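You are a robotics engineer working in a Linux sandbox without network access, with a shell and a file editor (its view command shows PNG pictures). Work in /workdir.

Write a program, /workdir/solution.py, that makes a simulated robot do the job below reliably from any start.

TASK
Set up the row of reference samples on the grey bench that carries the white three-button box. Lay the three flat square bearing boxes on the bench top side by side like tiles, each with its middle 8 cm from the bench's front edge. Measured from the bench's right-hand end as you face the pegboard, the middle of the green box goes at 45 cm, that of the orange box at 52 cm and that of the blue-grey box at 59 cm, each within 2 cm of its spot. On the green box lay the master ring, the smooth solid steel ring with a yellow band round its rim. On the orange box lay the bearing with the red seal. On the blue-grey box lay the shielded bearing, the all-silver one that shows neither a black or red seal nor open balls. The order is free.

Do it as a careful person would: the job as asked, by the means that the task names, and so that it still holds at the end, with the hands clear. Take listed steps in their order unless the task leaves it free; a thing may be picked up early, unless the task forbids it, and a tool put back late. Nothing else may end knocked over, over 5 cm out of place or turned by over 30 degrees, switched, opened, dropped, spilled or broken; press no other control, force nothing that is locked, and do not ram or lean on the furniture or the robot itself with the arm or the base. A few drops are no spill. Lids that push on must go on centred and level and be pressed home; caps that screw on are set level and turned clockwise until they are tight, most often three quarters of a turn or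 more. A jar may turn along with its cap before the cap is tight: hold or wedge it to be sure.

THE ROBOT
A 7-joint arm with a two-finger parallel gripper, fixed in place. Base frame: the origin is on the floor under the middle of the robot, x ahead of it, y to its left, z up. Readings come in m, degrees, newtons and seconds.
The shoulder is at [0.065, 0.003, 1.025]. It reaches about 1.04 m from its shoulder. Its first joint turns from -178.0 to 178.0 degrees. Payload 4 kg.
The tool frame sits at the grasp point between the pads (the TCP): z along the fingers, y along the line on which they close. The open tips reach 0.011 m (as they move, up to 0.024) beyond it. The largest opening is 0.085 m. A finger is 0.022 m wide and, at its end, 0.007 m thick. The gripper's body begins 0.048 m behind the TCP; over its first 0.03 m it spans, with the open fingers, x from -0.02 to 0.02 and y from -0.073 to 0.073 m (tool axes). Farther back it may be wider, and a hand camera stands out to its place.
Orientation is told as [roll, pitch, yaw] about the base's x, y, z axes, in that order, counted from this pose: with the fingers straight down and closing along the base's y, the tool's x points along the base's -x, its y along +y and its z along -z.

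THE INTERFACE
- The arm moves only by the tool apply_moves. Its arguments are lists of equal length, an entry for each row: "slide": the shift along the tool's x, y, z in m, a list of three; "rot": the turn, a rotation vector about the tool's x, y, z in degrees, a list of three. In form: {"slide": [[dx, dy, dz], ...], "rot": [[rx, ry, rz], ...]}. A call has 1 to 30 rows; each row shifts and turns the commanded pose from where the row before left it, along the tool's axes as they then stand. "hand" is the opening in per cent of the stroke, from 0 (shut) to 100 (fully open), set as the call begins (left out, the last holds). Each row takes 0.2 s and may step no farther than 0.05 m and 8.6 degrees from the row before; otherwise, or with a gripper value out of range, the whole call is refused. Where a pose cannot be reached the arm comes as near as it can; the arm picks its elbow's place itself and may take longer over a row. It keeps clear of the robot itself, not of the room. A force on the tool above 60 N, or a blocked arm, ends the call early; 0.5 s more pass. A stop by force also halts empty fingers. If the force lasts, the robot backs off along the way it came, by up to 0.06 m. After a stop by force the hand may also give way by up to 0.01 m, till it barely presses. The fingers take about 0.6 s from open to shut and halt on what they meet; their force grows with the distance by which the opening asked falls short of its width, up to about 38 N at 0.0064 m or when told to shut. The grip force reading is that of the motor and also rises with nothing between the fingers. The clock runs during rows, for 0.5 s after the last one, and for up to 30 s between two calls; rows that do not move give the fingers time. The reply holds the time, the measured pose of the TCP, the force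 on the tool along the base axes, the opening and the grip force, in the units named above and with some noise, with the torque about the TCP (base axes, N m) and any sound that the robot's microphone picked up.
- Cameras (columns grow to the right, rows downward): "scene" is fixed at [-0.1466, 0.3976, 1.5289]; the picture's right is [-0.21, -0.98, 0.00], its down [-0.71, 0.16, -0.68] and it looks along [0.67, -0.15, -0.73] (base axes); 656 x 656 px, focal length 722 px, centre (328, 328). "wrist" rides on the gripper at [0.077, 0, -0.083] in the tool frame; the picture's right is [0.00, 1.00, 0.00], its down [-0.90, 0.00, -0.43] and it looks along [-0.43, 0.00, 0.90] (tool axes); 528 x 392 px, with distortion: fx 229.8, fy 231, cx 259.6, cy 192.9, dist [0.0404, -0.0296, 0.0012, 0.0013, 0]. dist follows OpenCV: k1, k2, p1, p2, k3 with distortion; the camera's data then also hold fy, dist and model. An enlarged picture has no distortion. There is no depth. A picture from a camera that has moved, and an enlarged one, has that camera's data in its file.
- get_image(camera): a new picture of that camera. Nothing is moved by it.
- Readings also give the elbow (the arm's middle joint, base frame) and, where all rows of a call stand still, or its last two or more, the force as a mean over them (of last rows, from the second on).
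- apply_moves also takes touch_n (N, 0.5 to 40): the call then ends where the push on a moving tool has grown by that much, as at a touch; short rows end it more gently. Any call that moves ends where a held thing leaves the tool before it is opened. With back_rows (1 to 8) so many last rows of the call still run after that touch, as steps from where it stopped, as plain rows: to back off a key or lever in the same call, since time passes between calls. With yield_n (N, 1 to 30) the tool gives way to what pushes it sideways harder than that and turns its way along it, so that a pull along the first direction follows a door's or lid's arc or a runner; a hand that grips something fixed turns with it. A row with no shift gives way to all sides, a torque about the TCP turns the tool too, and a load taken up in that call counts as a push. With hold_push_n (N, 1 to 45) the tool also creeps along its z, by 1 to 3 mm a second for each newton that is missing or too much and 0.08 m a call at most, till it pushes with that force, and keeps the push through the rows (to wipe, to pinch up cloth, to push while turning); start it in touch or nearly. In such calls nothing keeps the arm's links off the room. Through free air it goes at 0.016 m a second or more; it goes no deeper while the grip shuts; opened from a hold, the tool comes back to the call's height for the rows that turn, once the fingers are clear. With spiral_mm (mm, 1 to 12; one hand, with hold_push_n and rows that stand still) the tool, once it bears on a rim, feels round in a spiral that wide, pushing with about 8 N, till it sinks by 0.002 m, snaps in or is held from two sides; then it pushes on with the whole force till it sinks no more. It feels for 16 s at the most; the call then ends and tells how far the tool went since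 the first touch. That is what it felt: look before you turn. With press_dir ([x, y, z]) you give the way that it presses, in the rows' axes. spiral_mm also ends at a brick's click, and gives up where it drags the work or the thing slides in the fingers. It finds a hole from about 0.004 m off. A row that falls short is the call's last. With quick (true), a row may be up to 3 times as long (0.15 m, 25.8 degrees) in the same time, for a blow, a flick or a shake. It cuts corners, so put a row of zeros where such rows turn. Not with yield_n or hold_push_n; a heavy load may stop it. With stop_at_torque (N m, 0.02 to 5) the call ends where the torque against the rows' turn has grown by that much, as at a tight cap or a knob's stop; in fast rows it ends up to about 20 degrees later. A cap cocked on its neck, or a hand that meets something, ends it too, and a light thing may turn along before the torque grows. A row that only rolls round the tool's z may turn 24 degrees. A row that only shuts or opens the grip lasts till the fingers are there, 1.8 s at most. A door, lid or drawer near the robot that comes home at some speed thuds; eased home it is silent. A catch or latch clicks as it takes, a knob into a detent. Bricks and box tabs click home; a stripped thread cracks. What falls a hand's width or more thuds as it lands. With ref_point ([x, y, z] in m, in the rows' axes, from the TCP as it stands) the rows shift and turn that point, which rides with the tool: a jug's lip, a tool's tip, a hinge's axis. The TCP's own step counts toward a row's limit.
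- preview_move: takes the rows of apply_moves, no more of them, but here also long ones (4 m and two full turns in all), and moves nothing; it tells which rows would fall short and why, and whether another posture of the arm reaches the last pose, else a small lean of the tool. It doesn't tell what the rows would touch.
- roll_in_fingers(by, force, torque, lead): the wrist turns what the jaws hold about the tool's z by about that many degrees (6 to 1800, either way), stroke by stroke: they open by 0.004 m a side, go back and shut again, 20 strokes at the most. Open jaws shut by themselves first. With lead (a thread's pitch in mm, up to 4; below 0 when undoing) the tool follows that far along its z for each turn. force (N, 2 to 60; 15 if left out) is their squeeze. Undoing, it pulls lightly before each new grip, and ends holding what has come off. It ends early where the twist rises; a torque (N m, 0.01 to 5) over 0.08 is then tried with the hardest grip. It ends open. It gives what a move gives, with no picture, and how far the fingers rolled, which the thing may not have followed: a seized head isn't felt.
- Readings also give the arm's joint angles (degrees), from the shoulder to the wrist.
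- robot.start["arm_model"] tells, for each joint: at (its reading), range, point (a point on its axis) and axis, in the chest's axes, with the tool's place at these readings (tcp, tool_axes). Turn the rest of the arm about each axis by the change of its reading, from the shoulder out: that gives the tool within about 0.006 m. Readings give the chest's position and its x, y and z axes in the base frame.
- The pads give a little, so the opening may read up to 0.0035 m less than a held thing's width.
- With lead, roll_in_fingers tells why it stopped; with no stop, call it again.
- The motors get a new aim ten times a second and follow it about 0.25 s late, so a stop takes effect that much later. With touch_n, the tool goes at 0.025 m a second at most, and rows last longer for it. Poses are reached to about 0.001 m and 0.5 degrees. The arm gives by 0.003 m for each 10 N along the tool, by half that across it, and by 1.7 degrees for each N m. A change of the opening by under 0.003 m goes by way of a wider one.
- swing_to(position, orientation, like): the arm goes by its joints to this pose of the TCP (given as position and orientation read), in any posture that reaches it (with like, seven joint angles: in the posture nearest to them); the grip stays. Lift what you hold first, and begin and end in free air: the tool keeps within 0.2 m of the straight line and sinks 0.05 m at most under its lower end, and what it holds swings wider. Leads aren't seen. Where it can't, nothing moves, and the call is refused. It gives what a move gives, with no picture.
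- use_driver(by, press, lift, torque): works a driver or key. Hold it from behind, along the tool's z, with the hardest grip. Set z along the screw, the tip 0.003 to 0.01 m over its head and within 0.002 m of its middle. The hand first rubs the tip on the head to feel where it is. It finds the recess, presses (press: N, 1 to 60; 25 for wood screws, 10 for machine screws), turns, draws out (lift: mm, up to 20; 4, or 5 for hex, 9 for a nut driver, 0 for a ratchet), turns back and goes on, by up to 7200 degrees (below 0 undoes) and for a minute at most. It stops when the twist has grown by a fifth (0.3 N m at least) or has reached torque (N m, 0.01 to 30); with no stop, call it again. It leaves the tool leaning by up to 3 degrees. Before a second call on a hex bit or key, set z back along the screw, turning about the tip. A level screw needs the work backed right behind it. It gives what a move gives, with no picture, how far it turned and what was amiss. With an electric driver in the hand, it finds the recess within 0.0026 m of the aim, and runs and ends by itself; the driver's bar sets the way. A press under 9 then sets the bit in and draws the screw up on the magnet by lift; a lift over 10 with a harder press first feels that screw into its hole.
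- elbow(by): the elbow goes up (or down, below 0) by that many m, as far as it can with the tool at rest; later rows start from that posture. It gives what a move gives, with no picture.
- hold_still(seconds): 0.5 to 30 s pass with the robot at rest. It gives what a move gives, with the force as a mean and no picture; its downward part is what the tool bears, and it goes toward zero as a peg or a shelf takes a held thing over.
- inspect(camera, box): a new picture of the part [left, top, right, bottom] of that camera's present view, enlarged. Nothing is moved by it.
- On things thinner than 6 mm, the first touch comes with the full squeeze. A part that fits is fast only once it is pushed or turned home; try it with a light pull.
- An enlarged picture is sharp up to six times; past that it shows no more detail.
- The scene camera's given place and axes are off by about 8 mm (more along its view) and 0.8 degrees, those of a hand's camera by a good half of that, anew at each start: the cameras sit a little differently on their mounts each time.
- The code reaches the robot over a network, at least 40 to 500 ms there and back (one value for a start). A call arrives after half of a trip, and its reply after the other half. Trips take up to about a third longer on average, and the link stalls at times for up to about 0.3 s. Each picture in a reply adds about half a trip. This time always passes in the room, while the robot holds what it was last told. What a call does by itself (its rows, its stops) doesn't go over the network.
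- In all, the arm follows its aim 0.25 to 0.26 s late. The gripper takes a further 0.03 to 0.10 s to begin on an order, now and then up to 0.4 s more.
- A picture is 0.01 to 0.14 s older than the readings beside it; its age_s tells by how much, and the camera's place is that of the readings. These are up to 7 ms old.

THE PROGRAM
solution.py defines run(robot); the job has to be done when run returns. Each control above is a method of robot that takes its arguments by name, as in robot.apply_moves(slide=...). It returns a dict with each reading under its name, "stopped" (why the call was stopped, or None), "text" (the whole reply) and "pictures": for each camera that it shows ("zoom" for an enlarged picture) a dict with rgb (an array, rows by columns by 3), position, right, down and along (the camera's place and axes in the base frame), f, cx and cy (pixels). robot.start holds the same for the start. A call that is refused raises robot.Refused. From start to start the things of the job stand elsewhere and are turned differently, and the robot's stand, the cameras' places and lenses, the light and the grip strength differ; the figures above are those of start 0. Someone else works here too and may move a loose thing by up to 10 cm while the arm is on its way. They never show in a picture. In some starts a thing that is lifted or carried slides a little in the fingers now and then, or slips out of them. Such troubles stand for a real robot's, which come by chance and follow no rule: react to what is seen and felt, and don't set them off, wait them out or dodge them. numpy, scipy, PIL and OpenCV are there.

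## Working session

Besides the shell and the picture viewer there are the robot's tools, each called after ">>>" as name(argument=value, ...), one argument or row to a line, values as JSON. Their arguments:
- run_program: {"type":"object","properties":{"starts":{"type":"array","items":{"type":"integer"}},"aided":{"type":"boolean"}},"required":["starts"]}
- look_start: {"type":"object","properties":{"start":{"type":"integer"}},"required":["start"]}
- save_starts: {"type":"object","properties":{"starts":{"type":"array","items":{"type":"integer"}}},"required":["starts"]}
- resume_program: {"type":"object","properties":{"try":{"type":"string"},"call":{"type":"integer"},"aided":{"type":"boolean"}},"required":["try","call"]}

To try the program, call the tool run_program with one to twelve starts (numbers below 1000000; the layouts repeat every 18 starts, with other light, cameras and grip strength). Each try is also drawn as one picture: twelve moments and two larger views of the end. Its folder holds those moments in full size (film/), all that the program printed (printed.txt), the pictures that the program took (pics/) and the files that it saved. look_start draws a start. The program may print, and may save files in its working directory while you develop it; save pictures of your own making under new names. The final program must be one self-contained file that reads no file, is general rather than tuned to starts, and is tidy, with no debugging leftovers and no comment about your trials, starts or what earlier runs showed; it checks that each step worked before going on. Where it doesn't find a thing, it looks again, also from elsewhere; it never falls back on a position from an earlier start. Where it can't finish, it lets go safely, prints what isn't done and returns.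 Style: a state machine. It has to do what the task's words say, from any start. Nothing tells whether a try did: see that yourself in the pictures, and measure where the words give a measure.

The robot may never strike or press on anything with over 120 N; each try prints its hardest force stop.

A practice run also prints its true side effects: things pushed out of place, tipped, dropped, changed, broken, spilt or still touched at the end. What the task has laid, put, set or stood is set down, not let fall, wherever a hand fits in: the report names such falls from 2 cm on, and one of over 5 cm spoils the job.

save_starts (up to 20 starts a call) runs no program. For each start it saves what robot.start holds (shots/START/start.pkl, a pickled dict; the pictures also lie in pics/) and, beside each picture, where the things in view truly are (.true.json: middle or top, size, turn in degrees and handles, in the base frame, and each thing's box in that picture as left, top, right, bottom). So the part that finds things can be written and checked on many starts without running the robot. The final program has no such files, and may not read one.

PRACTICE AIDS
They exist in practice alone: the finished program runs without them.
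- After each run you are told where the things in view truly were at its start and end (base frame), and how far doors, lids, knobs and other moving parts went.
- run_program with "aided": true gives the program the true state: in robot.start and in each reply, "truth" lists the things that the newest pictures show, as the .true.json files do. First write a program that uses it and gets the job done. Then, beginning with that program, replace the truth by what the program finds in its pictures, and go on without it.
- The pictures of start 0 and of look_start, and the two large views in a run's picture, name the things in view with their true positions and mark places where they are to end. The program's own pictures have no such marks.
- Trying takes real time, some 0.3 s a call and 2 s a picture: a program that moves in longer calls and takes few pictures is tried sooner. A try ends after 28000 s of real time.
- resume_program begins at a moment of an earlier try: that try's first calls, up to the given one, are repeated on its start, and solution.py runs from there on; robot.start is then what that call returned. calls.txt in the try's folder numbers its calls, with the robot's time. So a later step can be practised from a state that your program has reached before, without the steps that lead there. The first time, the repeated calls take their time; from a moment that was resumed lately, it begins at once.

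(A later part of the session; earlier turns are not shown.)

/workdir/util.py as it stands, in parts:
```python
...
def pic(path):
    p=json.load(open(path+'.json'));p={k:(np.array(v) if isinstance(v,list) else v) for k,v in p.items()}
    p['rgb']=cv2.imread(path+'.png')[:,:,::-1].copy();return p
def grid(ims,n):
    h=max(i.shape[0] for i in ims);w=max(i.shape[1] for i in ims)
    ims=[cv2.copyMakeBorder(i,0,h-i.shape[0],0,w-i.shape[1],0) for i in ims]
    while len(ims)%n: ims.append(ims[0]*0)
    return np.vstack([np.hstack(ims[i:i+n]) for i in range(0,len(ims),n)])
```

View /workdir/view/a.png

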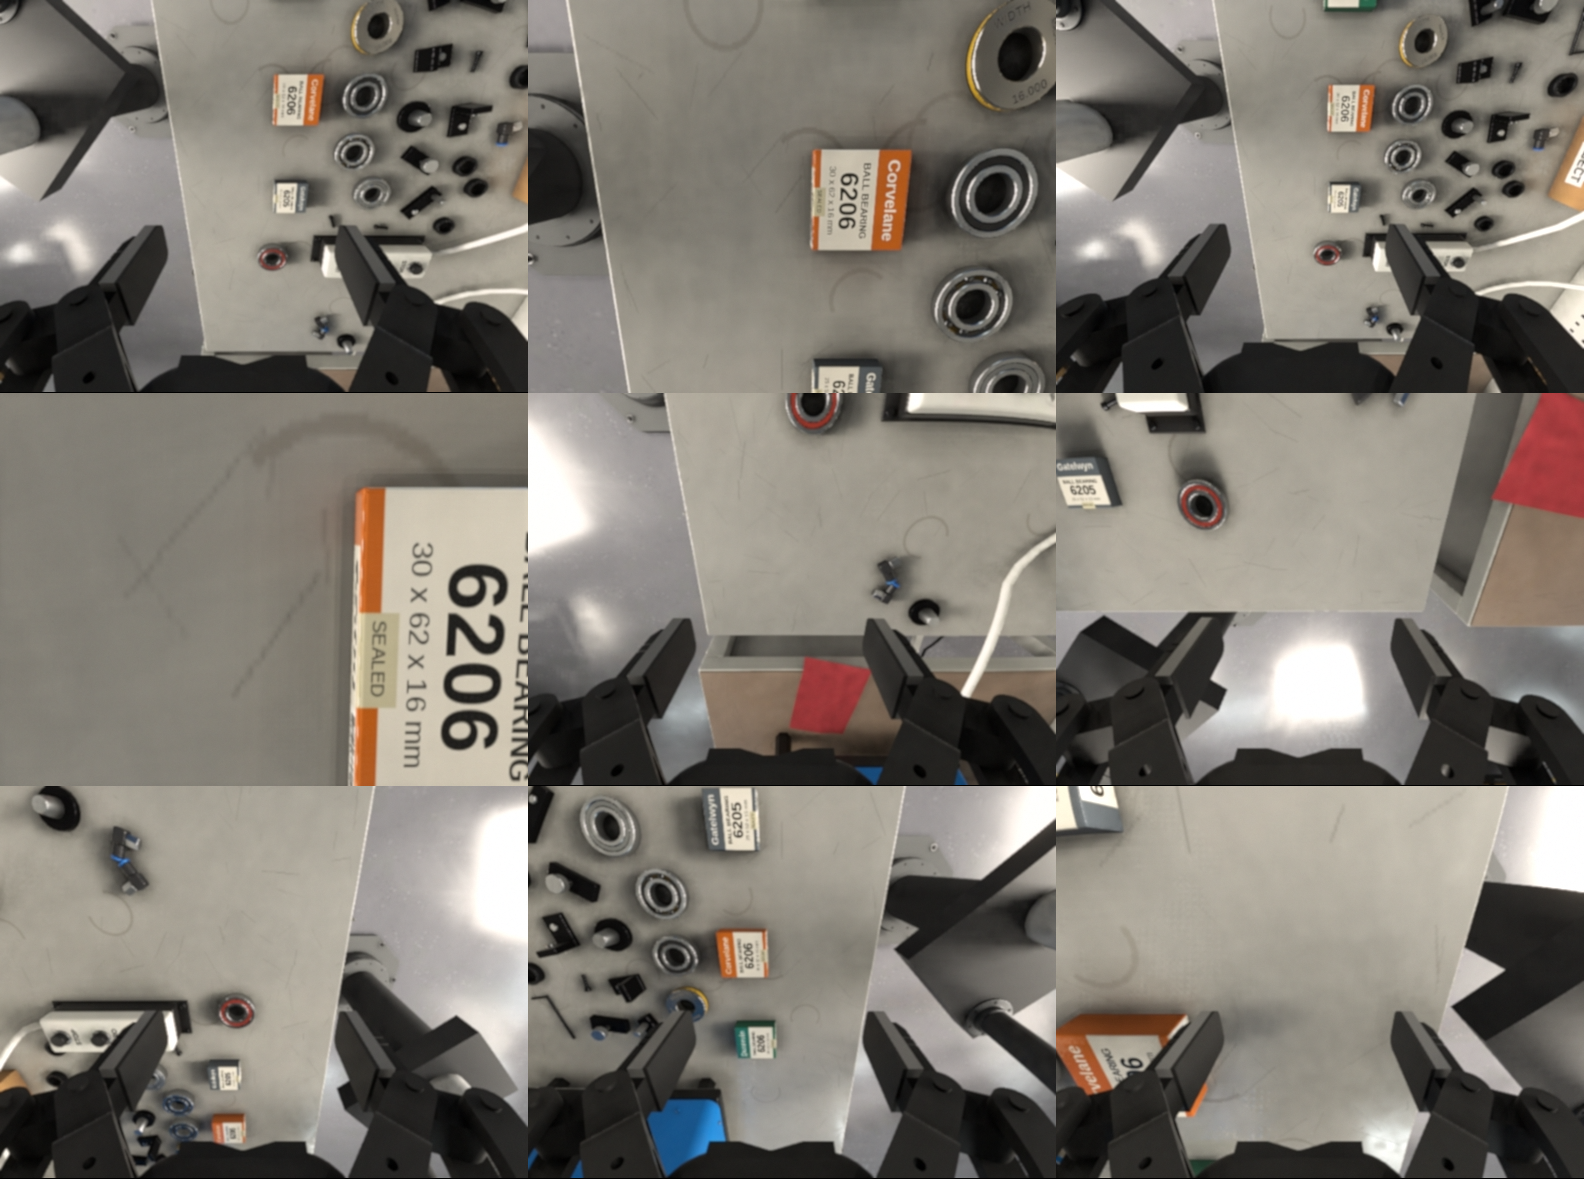

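View /workdir/view/b.png

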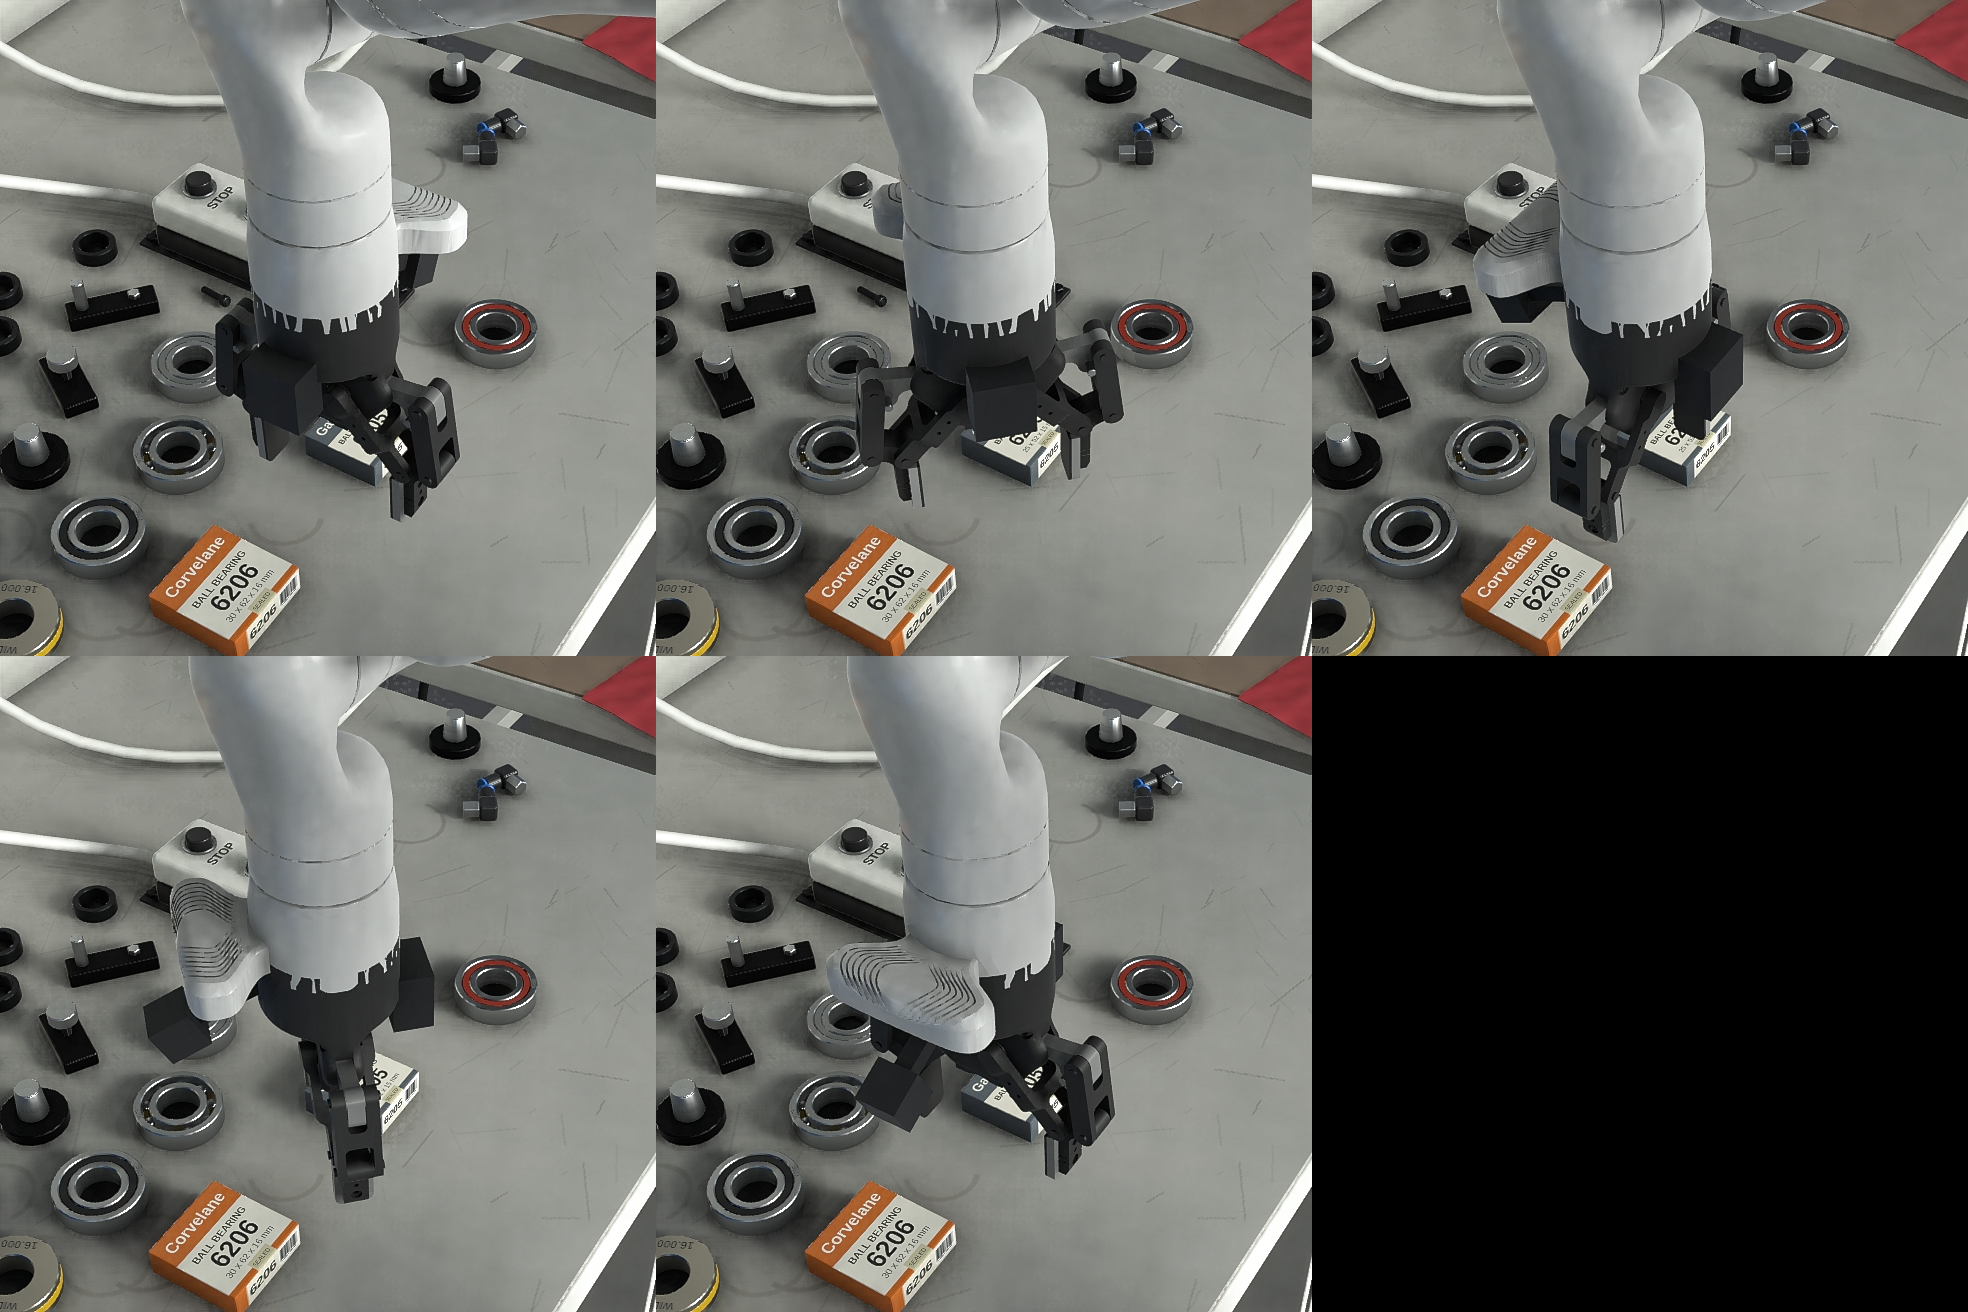

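View /workdir/view/c.png

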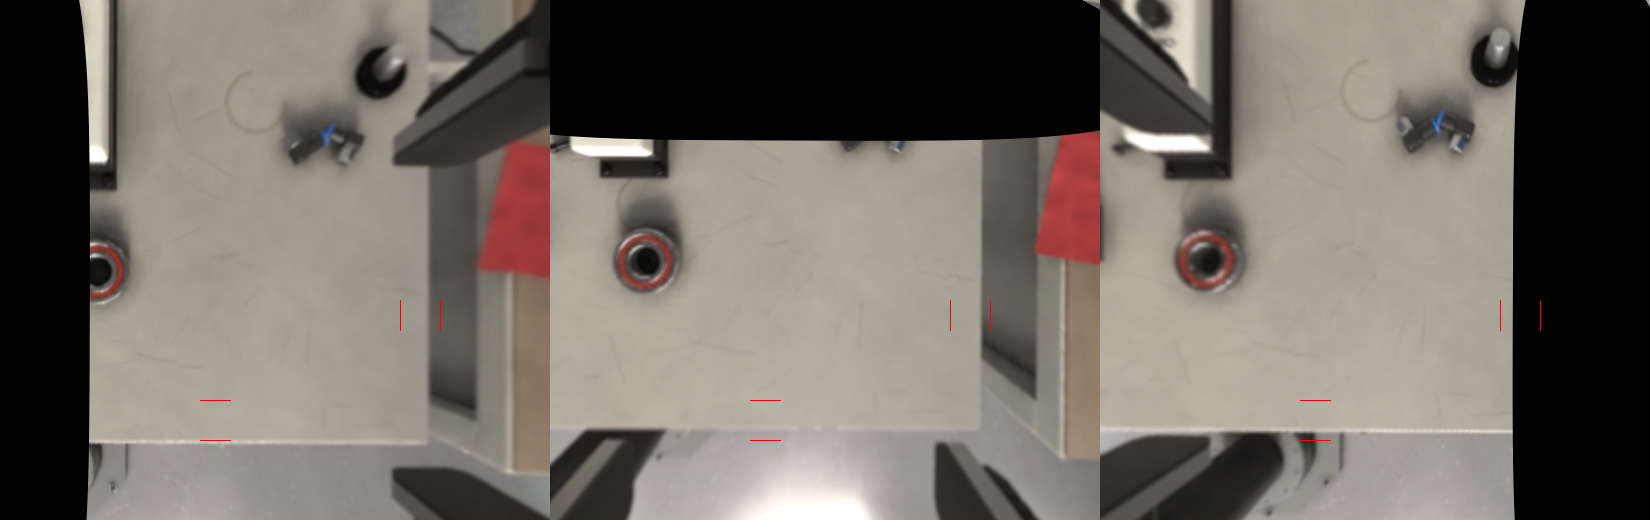

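```bash
cd /workdir; cat > solution.py <<'E'
import numpy as np, pickle, time
from scipy.spatial.transform import Rotation as Rot
R0=np.diag([-1.,1,-1])
def rotm(o): return Rot.from_euler('xyz',o,degrees=True).as_matrix()@R0
def run(robot):
    st={'r':robot.start}
    t=robot.start['truth']
    t=t['things'] if isinstance(t,dict) else t
    b=[x for x in t if x['name']=='width bench top'][0]
    a=np.radians(b['yaw']);u=np.array([np.cos(a),np.sin(a),0]);v=np.array([-np.sin(a),np.cos(a),0])
    c=np.array(b['top'])+u*(b['size'][0]/2+.04)-v*(b['size'][1]/2+.04)
    P=lambda s,d,h: c-s*u+d*v+np.array([0,0,h])
    st['p']=np.array(robot.start['position']);st['A']=rotm(robot.start['orientation'])
    def go(p,o,step=.04,**k):
        p0=st['p'];A=st['A'];B=rotm(o)
        w=Rot.from_matrix(A.T@B).as_rotvec()
        n=int(max(1,np.ceil(np.linalg.norm(p-p0)/step),np.ceil(np.degrees(np.linalg.norm(w))/8)))
        sl=[((A@Rot.from_rotvec(w*i/n).as_matrix()).T@(p-p0)/n).tolist() for i in range(n)]
        r=robot.apply_moves(slide=sl,rot=[np.degrees(w/n).tolist()]*n,**k);st['r']=r;st['p']=p;st['A']=B
        print('go',np.round(p,4),o,'->',np.round((r['position']-p)*1e3,1),r['orientation'],r['stopped'],r['joint angles'],r['time_s'])
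        r=robot.apply_moves(slide=[[0,0,0]]*2,rot=[[0,0,0]]*2)
        print('     ',np.round((r['position']-p)*1e3,1),r['orientation'])
        return r
    def swing(p,o,like=None):
        try:
            r=robot.swing_to(position=p.tolist(),orientation=o,**({'like':like} if like else {}));st['r']=r
            st['p']=p;st['A']=rotm(o)
            print('swing',np.round((r['position']-p)*1e3,1),r['orientation'],r['joint angles'])
        except robot.Refused as e: print('refused',e)
    W=lambda: robot.get_image(camera='wrist')
    go(np.array(robot.start['position'])*[1,1,0]+[0,0,1.15],[0,0,0]);W()
    swing(P(.62,.15,.33),[0,0,-45],[45,20,0,80,0,80,90]);W()
    go(P(.62,.17,.33),[0,0,-135]);W()
    go(P(.72,.17,.33),[0,0,-225]);W()
    go(P(.62,.2,.15),[0,0,-225]);W()
    go(P(.55,.2,.15),[0,0,-135]);W()
    go(P(.55,.2,.15),[0,0,-45]);W()
    go(P(.2,.12,.25),[0,0,-45]);W()
    go(P(.05,.12,.25),[0,0,-45]);W()
    go(P(.75,.12,.25),[0,0,-45]);W()
    go(P(.87,.10,.25),[0,0,-45]);W()
    go(P(.7,.25,.25),[0,0,-45]);W()
    go(P(.55,.1,.35),[0,0,-45])
    go(P(.55,.1,.35),[0,0,0])
    go(P(.55,.1,.35),[0,-50,0]);W()
    go(P(.55,.1,.35),[0,-50,40]);W()
    go(P(.55,.1,.35),[0,-50,80]);W()
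    go(P(.55,.1,.35),[0,0,0])
E
```

```text
(no output)
```

>>> run_program(
  starts=[12],
  aided=true,
)

```text
start 12: the program ran to its end; ended at 69 s after 50 calls; force stops 0; side effects: none; picture: runs/003_start12/film.png
truly, at the start (base frame, m): bearing box middle [0.169, 0.524, 0.811], turned -45.0 degrees; width bench top top [0.412, 0.564, 0.8], turned -45.0 degrees; bearing box middle [0.289, 0.418, 0.811], turned -45.0 degrees; bearing box middle [0.402, 0.305, 0.81], turned -45.0 degrees; width master ring middle [0.275, 0.55, 0.808], turned -53.0 degrees; red sealed bearing middle [0.489, 0.179, 0.808], turned 44.0 degrees; shielded bearing middle [0.501, 0.411, 0.808], turned -19.0 degrees; black sealed bearing middle [0.356, 0.492, 0.808], turned 9.0 degrees; inner ring middle [0.356, 0.492, 0.808], turned to -0.0 degrees (shut 0.0, open 360.0); probe holder middle [0.303, 0.637, 0.82], turned -20.0 degrees; inner ring middle [0.416, 0.432, 0.808], turned to -0.0 degrees (shut 0.0, open 360.0); open bearing middle [0.416, 0.432, 0.808], turned -171.0 degrees; sensor bracket middle [0.384, 0.591, 0.821], turned 55.0 degrees; locating mandrel middle [0.437, 0.531, 0.817], turned -45.0 degrees; toe clamp middle [0.367, 0.68, 0.818], turned 35.0 degrees; inner ring middle [0.501, 0.411, 0.808], turned to -0.0 degrees (shut 0.0, open 360.0)
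truly, at the end (base frame, m): bearing box middle [0.169, 0.524, 0.811], turned -45.0 degrees; width bench top top [0.412, 0.564, 0.8], turned -45.0 degrees; bearing box middle [0.289, 0.418, 0.811], turned -45.0 degrees; bearing box middle [0.402, 0.305, 0.81], turned -45.0 degrees; width master ring middle [0.275, 0.55, 0.808], turned -53.0 degrees; red sealed bearing middle [0.489, 0.179, 0.808], turned 44.0 degrees; shielded bearing middle [0.501, 0.411, 0.808], turned -19.0 degrees; inner ring middle [0.489, 0.179, 0.808], turned to -0.0 degrees (shut 0.0, open 360.0); m-six by twenty-two cap screw middle [0.504, 0.325, 0.805], turned -25.0 degrees; inner ring middle [0.416, 0.432, 0.808], turned to -0.0 degrees (shut 0.0, open 360.0); open bearing middle [0.416, 0.432, 0.808], turned -171.0 degrees; width gauge start button middle [0.635, 0.232, 0.858], slid to -0.0 (shut 0.0, open 0.004); inner ring middle [0.501, 0.411, 0.808], turned to -0.0 degrees (shut 0.0, open 360.0); black sealed bearing middle [0.356, 0.492, 0.808], turned 9.0 degrees; inner ring middle [0.356, 0.492, 0.808], turned to -0.0 degrees (shut 0.0, open 360.0); m-six by twenty-two cap screw middle [0.581, 0.384, 0.805], turned 35.0 degrees
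truly, parts that move: inner ring turns from 0 (shut) to 360 (open) degrees: -0 at the start, -0 to -0 on the way, -0 at the end; inner ring turns from 0 (shut) to 360 (open) degrees: -0 at the start, -0 to -0 on the way, -0 at the end; inner ring turns from 0 (shut) to 360 (open) degrees: -0 at the start, -0 to -0 on the way, -0 at the end; inner ring turns from 0 (shut) to 360 (open) degrees: -0 at the start, -0 to -0 on the way, -0 at the end; width gauge start button slides from 0 (shut) to 4 (open) mm: -0 at the start, -0 to -0 on the way, -0 at the end; inner ring turns from 0 (shut) to 360 (open) degrees: -0 at the start, -0 to -0 on the way, -0 at the end; width gauge zero button slides from 0 (shut) to 4 (open) mm: -0 at the start, -0 to -0 on the way, -0 at the end; width bench upper right drawer key turns from 0 (shut) to 90 (open) degrees: -0 at the start, -0 to -0 on the way, -0 at the end
6.1, 93.1, -101.0] 13.0
      [-0.4  0.7  0.1] [-0.1, 0.1, 135.2]
go [0.3643 0.343  0.95  ] [0, 0, -225] -> [ 0.2 -1.5 -2. ] [0.0, -0.1, 135.2] None [62.9, 25.9, 21.7, 93.3, -10.5, 62.8, -83.1] 16.3
      [-0.3 -1.4 -1.5] [-0.1, 0.1, 135.2]
go [0.4138 0.2935 0.95  ] [0, 0, -135] -> [ 0.1 -0.7 -0.3] [0.2, 0.0, -134.9] None [41.2, 25.4, 2.3, 92.2, -0.9, 62.4, 6.5] 20.8
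      [-0.3 -0.6 -0.3] [0.2, 0.0, -135.0]
go [0.4138 0.2935 0.95  ] [0, 0, -45] -> [ 0.2 -1.   0.2] [-0.1, 0.0, -44.7] None [27.1, 26.9, -18.4, 91.4, 9.3, 63.3, 87.4] 25.4
      [ 0.2 -0.9  0.2] [-0.2, 0.0, -44.9]
go [ 0.6047 -0.0105  1.05  ] [0, 0, -45] -> [ 0.  -0.8 -0.5] [-0.1, 0.2, -44.9] None [-8.4, 34.4, -14.6, 59.2, 8.1, 87.5, 131.1] 29.5
      [-0.3 -0.3 -0.1] [-0.2, -0.1, -44.9]
go [ 0.7108 -0.1166  1.05  ] [0, 0, -45] -> [-4.9  4.5 -2.3] [-0.1, -0.1, -44.9] None [-10.1, 62.2, -11.1, 2.6, 11.0, 115.2, 144.7] 32.9
      [-5.   4.6 -2.1] [-0.1, -0.1, -44.9]
go [0.2158 0.3784 1.05  ] [0, 0, -45] -> [-4.2  3.1 -0.3] [-0.1, 0.0, -44.9] None [44.1, 17.5, -32.7, 88.0, 9.5, 77.4, 57.5] 40.1
      [-5.3  4.1 -0.6] [-0.1, -0.1, -44.9]
go [0.1168 0.4491 1.05  ] [0, 0, -45] -> [-7.5  4.2 -1.7] [-0.1, -0.2, -44.9] None [61.6, 24.4, -34.3, 79.5, 13.7, 80.5, 39.3] 43.8
      [-7.   3.7 -1.5] [-0.1, 0.0, -44.9]
go [0.3431 0.435  1.05  ] [0, 0, -45] -> [-5.9  4.8 -0.6] [-0.3, 0.1, -44.9] None [41.5, 32.9, -30.6, 65.2, 15.9, 86.0, 65.9] 47.1
      [-6.6  5.  -0.8] [-0.1, 0.0, -44.9]
go [0.3431 0.2228 1.15  ] [0, 0, -45] -> [-5.3  5.3  0. ] [0.1, 0.1, -44.9] None [13.8, 7.9, -30.1, 80.1, 3.9, 93.0, 91.7] 50.4
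      [-5.2  6.4  0. ] [-0.2, 0.0, -44.9]
go [0.3431 0.2228 1.15  ] [0, 0, 0] -> [-6.2  6.2  0.4] [0.1, -0.1, -0.1] None [10.1, 8.3, -35.0, 79.9, 4.8, 93.1, 135.3] 53.5
      [-6.1  6.2  0.5] [0.1, -0.1, -0.1]
go [0.3431 0.2228 1.15  ] [0, -50, 0] -> [-6.5  5.5  0.3] [0.3, -50.1, -0.3] None [11.6, -16.3, -50.3, 115.1, 38.3, 56.2, 100.0] 56.7
      [-6.5  5.5  0.3] [0.3, -50.0, -0.3]
go [0.3431 0.2228 1.15  ] [0, -50, 40] -> [-6.8  7.  -0.1] [-0.3, -50.0, 40.5] None [66.6, -28.3, 13.1, 126.5, 28.1, 34.3, 151.6] 59.9
      [-6.5  6.3 -0.1] [-0.3, -50.0, 40.3]
go [0.3431 0.2228 1.15  ] [0, -50, 80] -> [-6.1  7.1 -0.6] [0.1, -50.0, 80.0] None [124.4, -60.6, 42.8, 117.0, 42.7, 60.4, 175.5] 63.1
      [-7.5  6.9 -0.4] [0.1, -50.0, 80.0]
go [0.3431 0.2228 1.15  ] [0, 0, 0] -> [-6.8  6.8  0.3] [-0.3, 0.1, -0.1] None [156.1, -19.1, 94.0, 82.3, 19.2, 96.3, 120.1] 67.6
      [-6.5  6.5  0.2] [-0.2, 0.0, 0.0]
```

```bash
cd /workdir; head -9 runs/003_start12/printed.txt; python3 -c "
from util import *
import glob
f=sorted(glob.glob('runs/003_start12/pics/*wrist.png'))[1:]
print(f)
cv2.imwrite('view/a.png',grid([cv2.imread(n) for n in f],4))
"
```

```text
go [0.1598 0.4309 1.15  ] [0, 0, 0] -> [ 0.7  0.1 -0.5] [0.1, 0.0, 0.0] None [72.6, 18.2, -6.2, 65.7, 1.9, 96.1, 101.7] 1.2
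      [ 0.8  0.3 -0.9] [0.0, 0.0, 0.0]
swing [ 0.4 -0.1 -0.2] [-0.2, 0.2, -44.7] [48.0, 13.1, -0.6, 76.1, -0.1, 91.0, 86.7]
go [0.3431 0.3218 1.13  ] [0, 0, -135] -> [-0.6  0.5 -0.6] [-0.2, -0.1, -135.1] None [55.7, 15.7, 10.4, 72.8, -3.0, 91.9, -0.9] 8.4
      [-0.7  0.2 -0.3] [-0.2, 0.0, -134.9]
go [0.2723 0.3925 1.13  ] [0, 0, -225] -> [-0.4  0.9 -0.1] [-0.1, 0.1, 135.0] None [74.7, 18.5, 20.0, 69.4, -6.1, 93.1, -101.0] 13.0
      [-0.4  0.7  0.1] [-0.1, 0.1, 135.2]
go [0.3643 0.343  0.95  ] [0, 0, -225] -> [ 0.2 -1.5 -2. ] [0.0, -0.1, 135.2] None [62.9, 25.9, 21.7, 93.3, -10.5, 62.8, -83.1] 16.3
      [-0.3 -1.4 -1.5] [-0.1, 0.1, 135.2]
['runs/003_start12/pics/003_wrist.png', 'runs/003_start12/pics/005_wrist.png', 'runs/003_start12/pics/009_wrist.png', 'runs/003_start12/pics/013_wrist.png', 'runs/003_start12/pics/016_wrist.png', 'runs/003_start12/pics/020_wrist.png', 'runs/003_start12/pics/024_wrist.png', 'runs/003_start12/pics/027_wrist.png', 'runs/003_start12/pics/031_wrist.png', 'runs/003_start12/pics/035_wrist.png', 'runs/003_start12/pics/038_wrist.png', 'runs/003_start12/pics/042_wrist.png', 'runs/003_start12/pics/050_wrist.png', 'runs/003_start12/pics/054_wrist.png', 'runs/003_start12/pics/057_wrist.png']
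```

View /workdir/view/a.png

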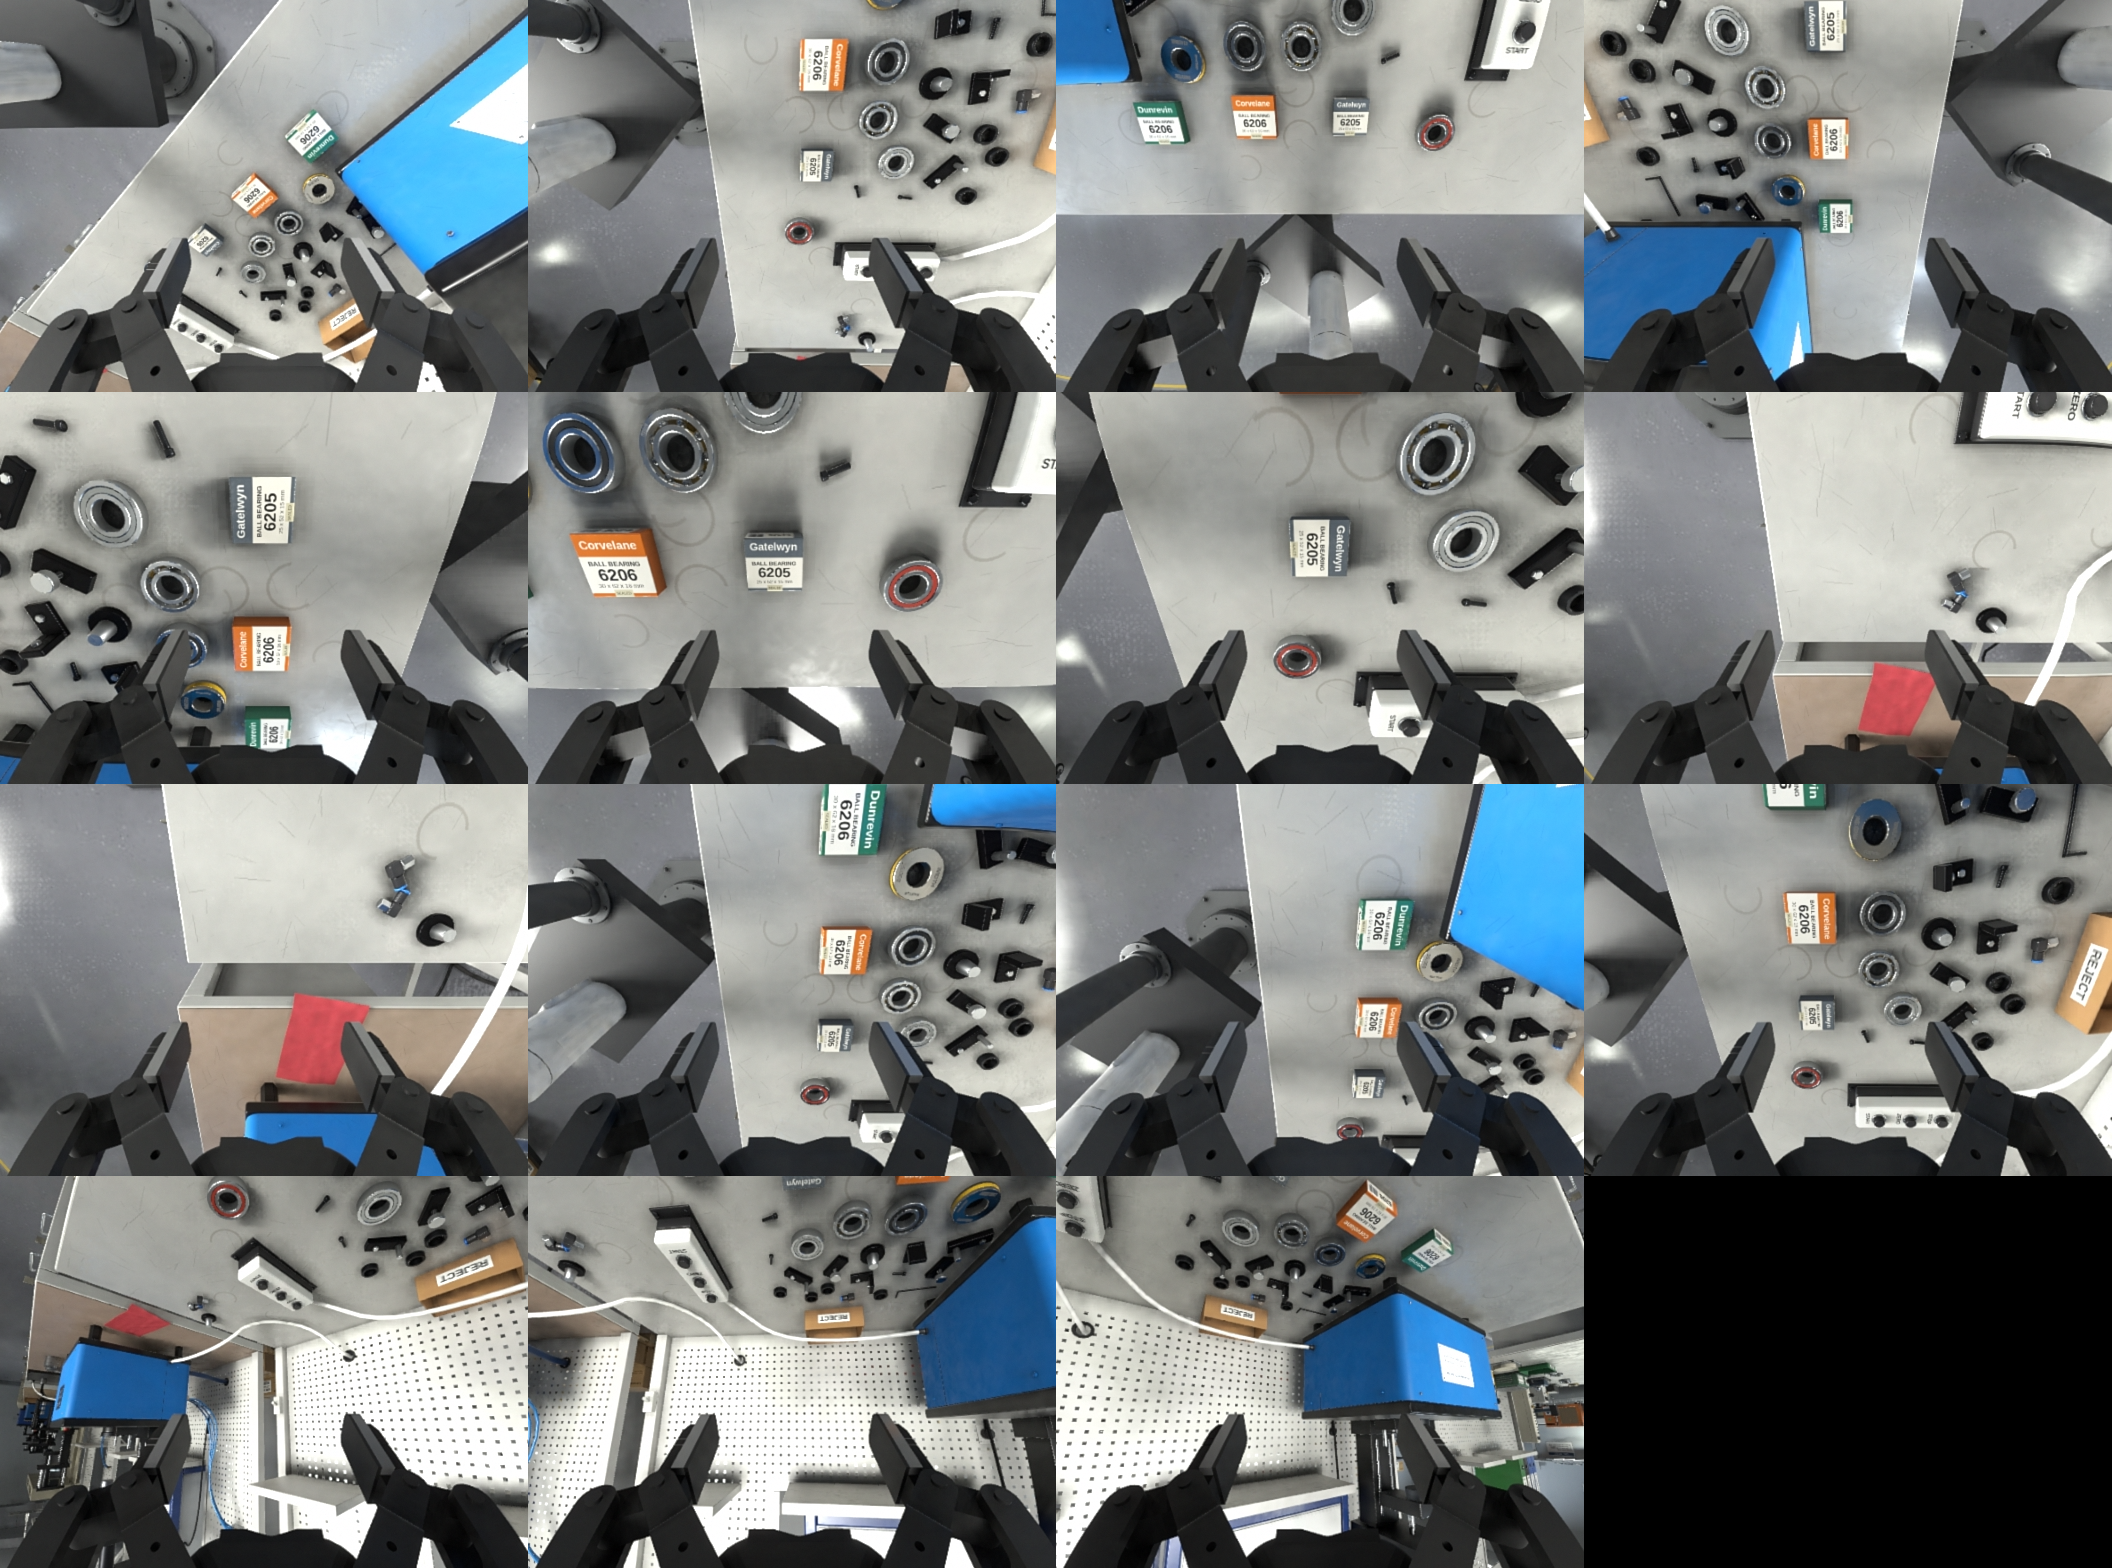

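```bash
mkdir -p /workdir/src; cd /workdir; cat > src/a_head.py <<'E'
"""Lays three bearing boxes in a row on the bench and puts its sample on each of them.

The hand's camera is calibrated first, then the bench's edges and the things are measured with
it. A state machine moves one thing at a time, looks before each grasp and after each release,
and plans anew from what it sees. Lengths are in metres; angles are in radians unless named.
"""
import itertools
from dataclasses import dataclass, field

import cv2
import numpy as np
from scipy import ndimage
from scipy.optimize import least_squares
from scipy.spatial.transform import Rotation

# The job: each box's distance from the right-hand end, and the sample that goes on it.
FROM_END = {"green": 0.45, "orange": 0.52, "blue-grey": 0.59}
FROM_FRONT = 0.08
BOX_UNDER = {"master": "green", "red": "orange", "shielded": "blue-grey"}

# The things: width and height.
BOXES = {"green": (0.068, 0.022), "orange": (0.068, 0.022), "blue-grey": (0.058, 0.021)}
RINGS = ("master", "red", "shielded", "black", "open")
RING_RADIUS, BORE_RADIUS, RING_HEIGHT = 0.031, 0.015, 0.016

# The hand.
STROKE = 0.085
UP = np.array([0.0, 0.0, 1.0])
FINGERS_DOWN = np.diag([-1.0, 1.0, -1.0])


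def tip_reach(opening):
    """How far the finger tips stand out beyond the TCP at an opening."""
    return float(np.interp(opening, [0.0, 0.030, 0.052, 0.059, 0.0685, 0.0766, STROKE],
                           [0.0239, 0.0236, 0.0205, 0.0192, 0.0166, 0.0143, 0.011]))


def heading(angle):
    return np.array([np.cos(angle), np.sin(angle), 0.0])


def wrap(angle, period=2 * np.pi):
    return (angle + period / 2) % period - period / 2


def at_height(point, z):
    return np.array([point[0], point[1], z])


def apart(a, b):
    """The level distance between two points."""
    return float(np.hypot(a[0] - b[0], a[1] - b[1]))


def corners(xs, ys, zs):
    return np.array(list(itertools.product(xs, ys, zs)))


E
cat > src/b_camera.py <<'E'
# ------------------------------------------------------------------------------------ cameras

@dataclass
class Grid:
    """A level raster seen from above: columns run along `angle`, rows a quarter turn left of it."""
    centre: np.ndarray
    half: float
    step: float
    angle: float = 0.0

    @property
    def middle(self):
        return int(round(self.half / self.step))

    def point(self, column, row):
        x = (np.asarray(column, float)[..., None] - self.middle) * self.step
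        y = (np.asarray(row, float)[..., None] - self.middle) * self.step
        return self.centre + x * heading(self.angle) + y * heading(self.angle + np.pi / 2)

    def points(self):
        index = np.arange(2 * self.middle + 1)
        return self.point(*np.meshgrid(index, index))

    def cell(self, points):
        """The columns and rows of points."""
        offset = (points - self.centre) / self.step
        return (offset @ heading(self.angle) + self.middle,
                offset @ heading(self.angle + np.pi / 2) + self.middle)


class View:
    """A picture with its camera. `mount` holds the camera's shift and turn off its given place."""

    def __init__(self, picture, mount=None, tool=None):
        self.rgb = np.ascontiguousarray(picture["rgb"], np.float32)
        self.given_axes = np.array([picture[k] for k in ("right", "down", "along")], float)
        self.given_place = np.array(picture["position"], float)
        self.focal = np.array([picture["f"], picture.get("fy") or picture["f"]], float)
        self.centre = np.array([picture["cx"], picture["cy"]], float) - 0.5
        self.distortion = picture.get("dist")
        self.mount = np.zeros(6) if mount is None else mount
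        self.clear = np.ones(self.rgb.shape[:2], np.uint8)
        if tool is not None:
            self._hide_hand(*tool)

    def pose(self, mount=None):
        mount = self.mount if mount is None else mount
        return (self.given_place + mount[:3] @ self.given_axes,
                Rotation.from_rotvec(mount[3:]).as_matrix() @ self.given_axes)

    @property
    def place(self):
        return self.pose()[0]

    def project(self, points, distorted=True):
        """Pixels of points; far outside the picture for those that the lens does not take in."""
        place, axes = self.pose()
        local = (points - place) @ axes.T
        depth = np.maximum(local[..., 2], 1e-3)
        x, y = local[..., 0] / depth, local[..., 1] / depth
        if distorted and self.distortion is not None:
            k1, k2, p1, p2, k3 = self.distortion
            r2 = x * x + y * y
            gain = np.where(r2 < 2.5, 1 + r2 * (k1 + r2 * (k2 + r2 * k3)), 100.0)
            x, y = (x * gain + 2 * p1 * x * y + p2 * (r2 + 2 * x * x),
                    y * gain + 2 * p2 * x * y + p1 * (r2 + 2 * y * y))
        return np.clip(np.stack([x, y], -1) * self.focal + self.centre, -3e4, 3e4)

    def sample(self, points, step):
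        """The colours at a 2-D array of points `step` apart, and which of them are in view."""
        pixels = self.project(points).astype(np.float32)
        middle = points[points.shape[0] // 2, points.shape[1] // 2]
        stride = step * self.focal[0] / np.linalg.norm(middle - self.place)
        rgb = cv2.GaussianBlur(self.rgb, (0, 0), 0.4 * stride) if stride > 1.3 else self.rgb
        colours = cv2.remap(rgb, pixels, None, cv2.INTER_CUBIC, borderMode=cv2.BORDER_REPLICATE)
        return colours, cv2.remap(self.clear, pixels, None, cv2.INTER_NEAREST) > 0

    def plan(self, grid):
        """The picture as seen from straight above on a grid."""
        return self.sample(grid.points(), grid.step)

    def slide_to(self, point, z):
        """The point at height z on the line of sight through `point`."""
        place = self.place
        return place + (point - place) * (z - place[2]) / (point[..., 2:] - place[2])

    def _hide_hand(self, position, axes, opening):
        inner, tip, rim = opening / 2, tip_reach(opening), 0.004
        finger = corners((-0.011, 0.011 + rim), (inner - rim, inner + 0.014), (tip - 0.045, tip + rim))
        knuckle = np.vstack([corners((-0.02, 0.02 + rim), (inner - rim, inner + 0.035), (tip - 0.036,)),
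                             corners((-0.02, 0.02 + rim), (0.005, 0.08), (-0.085,))])
        palm = corners((-0.02, 0.02 + rim), (-0.03, 0.03), (-0.085, -0.062))
        for part, side in itertools.product((finger, knuckle, palm), (1, -1)):
            pixels = self.project(position + (part * [1, side, 1]) @ axes.T, distorted=False)
            cv2.fillConvexPoly(self.clear, cv2.convexHull(pixels.astype(np.int32)), 0)


def grey(rgb):
    return rgb.mean(axis=-1)


def match_features(views, grid):
    """For pairs of views, the points on the grid at which they show the same features."""
    sift, found, pairs = cv2.SIFT_create(contrastThreshold=0.015), [], []
    for view in views:
        rgb, seen = view.plan(grid)
        inside = cv2.erode(seen.astype(np.uint8), np.ones((9, 9), np.uint8))
        spots, words = sift.detectAndCompute(np.clip(grey(rgb), 0, 255).astype(np.uint8), inside)
        pixels = np.array([spot.pt for spot in spots]).reshape(-1, 2) - 0.25
        found.append((grid.point(*pixels.T), words))
    for i, j in itertools.combinations(range(len(views)), 2):
        (first, first_words), (second, second_words) = found[i], found[j]
        if min(len(first), len(second)) < 2:
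            continue
        matches = cv2.BFMatcher().knnMatch(first_words, second_words, k=2)
        index = np.array([(a.queryIdx, a.trainIdx) for a, b in matches
                          if a.distance < 0.75 * b.distance], int).reshape(-1, 2)
        first, second = first[index[:, 0]], second[index[:, 1]]
        near = np.linalg.norm(first - second, axis=1) < 0.05
        pairs.append((views[i], first[near], views[j], second[near]))
    return pairs


def cross_rays(place_a, rays_a, place_b, rays_b):
    """Where pairs of rays pass closest, and by how much they miss each other."""
    normal = np.cross(rays_a, rays_b)
    square = np.maximum((normal * normal).sum(-1), 1e-12)
    base = place_b - place_a
    reach_a = (np.cross(base, rays_b) * normal).sum(-1) / square
    reach_b = (np.cross(base, rays_a) * normal).sum(-1) / square
    meeting = (place_a + reach_a[..., None] * rays_a + place_b + reach_b[..., None] * rays_b) / 2
    return meeting, normal @ base / np.sqrt(square)


def calibrate_mount(views, grid):
    """The mount that makes the views' lines of sight meet, and the number of features that do."""
    def sights(view, points):
        place, axes = view.pose()
        return (points - place) @ axes.T

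    pairs = [(a, sights(a, p), b, sights(b, q)) for a, p, b, q in match_features(views, grid)]
    spread = np.array([0.005] * 3 + [0.01] * 3)

    def misses(mount):
        gaps = [np.zeros(0)]
        for a, rays_a, b, rays_b in pairs:
            (place_a, axes_a), (place_b, axes_b) = a.pose(mount), b.pose(mount)
            gaps.append(cross_rays(place_a, rays_a @ axes_a, place_b, rays_b @ axes_b)[1])
        return np.concatenate(gaps)

    mount = np.zeros(6)
    for scale in (0.004, 0.001, 0.0004):
        mount = least_squares(lambda m: np.concatenate([misses(m) / scale, 0.3 * m / spread]),
                              mount, loss="cauchy", x_scale=spread).x
    return mount, int((np.abs(misses(mount)) < 0.0006).sum())


E
cat > dev.py <<'E'
import sys,glob,os
sys.path.insert(0,'/workdir')
from util import *
src=''.join(open(f).read() for f in sorted(glob.glob('/workdir/src/[a-y]_*.py')))
open('/workdir/core.py','w').write(src)
from core import *
import core
def show(name,ims,n=3):
    cv2.imwrite(f'/workdir/view/{name}.png',grid([np.clip(i,0,255).astype(np.uint8)[:,:,::-1] if i.ndim==3 else cv2.cvtColor(np.clip(i,0,255).astype(np.uint8),cv2.COLOR_GRAY2BGR) for i in ims],n))
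def tool_of(p,off=(0.077,0,-0.083),w=.085):
    A=np.array([p['right'],p['down'],p['along']]);C=np.array([[0,1,0],[-.9026,0,-.4305],[-.4305,0,.9026]])
    R=A.T@C
    return p['position']-R@np.array(off),R,w
E
cat > t1.py <<'E'
from dev import *
import time
np.set_printoptions(precision=4,suppress=True,linewidth=150)
# pixel convention
D='runs/002_start0/pics/'
g=Grid(np.array([.389,.389,.822]),.03,.0002)
ims=[View(pic(D+n)).plan(g)[0] for n in ('004_wrist','006_zoom','007_zoom')]
for i in (1,2): 
    w=np.eye(2,3,dtype='f4');print(cv2.findTransformECC(grey(ims[0]),cv2.GaussianBlur(grey(ims[i]),(0,0),3),w,cv2.MOTION_TRANSLATION)[1][:,2]*.2)
fs=sorted(glob.glob('runs/003_start12/pics/*wrist.png'))[1:]
mount=np.zeros(6)
vs=[View(pic(f[:-4]),mount,tool_of(pic(f[:-4]),(.0733,0,-.075))) for f in fs]
g=Grid(np.array([.35,.42,.815]),.3,.001)
for idx in ([0,1,2,3],[1,2,3,4,5,6],list(range(7)),[1,3,4,6],list(range(15))):
    t=time.time();m,n=calibrate_mount([vs[i] for i in idx],g);print(idx,m[:3]*1e3,np.degrees(m[3:]),n,time.time()-t)
mount[:]=m
show('a',[v.rgb*(.5+.5*v.clear[...,None])+(1-v.clear[...,None])*np.array([60,0,0]) for v in vs[:2]]+[vs[4].plan(Grid(np.array([.402,.305,.821]),.05,.00025,-np.pi/4))[0][::-1],vs[9].plan(Grid(np.array([.289,.418,.822]),.05,.00025,-np.pi/4))[0][::-1],vs[10].plan(Grid(np.array([.169,.524,.822]),.05,.00025,-np.pi/4))[0][::-1],View(pic(D+'006_zoom')).plan(Grid(np.array([.389,.389,.822]),.05,.00025,-np.pi/4))[0][::-1]],3)
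E
python3 t1.py
```

```text
[-0.1556 -0.003 ]
[0.0299 0.0123]
[0, 1, 2, 3] [ -2.9689 -11.3122  -2.6813] [ 0.1534  0.0348 -0.1779] 280 0.8834831714630127
[1, 2, 3, 4, 5, 6] [ -3.7455  -0.2662 -26.7203] [ 0.1802 -0.084  -0.094 ] 761 1.0599682331085205
[0, 1, 2, 3, 4, 5, 6] [ -3.7158  -0.1441 -26.8381] [ 0.169  -0.0741 -0.1069] 906 1.5251343250274658
[1, 3, 4, 6] [ -3.6457 -14.0013   1.8796] [ 0.192  -0.0853 -0.0766] 315 0.8802392482757568
[0, 1, 2, 3, 4, 5, 6, 7, 8, 9, 10, 11, 12, 13, 14] [ -3.6677  -3.6593 -19.7531] [ 0.1879 -0.071  -0.1251] 2259 4.511141061782837
```

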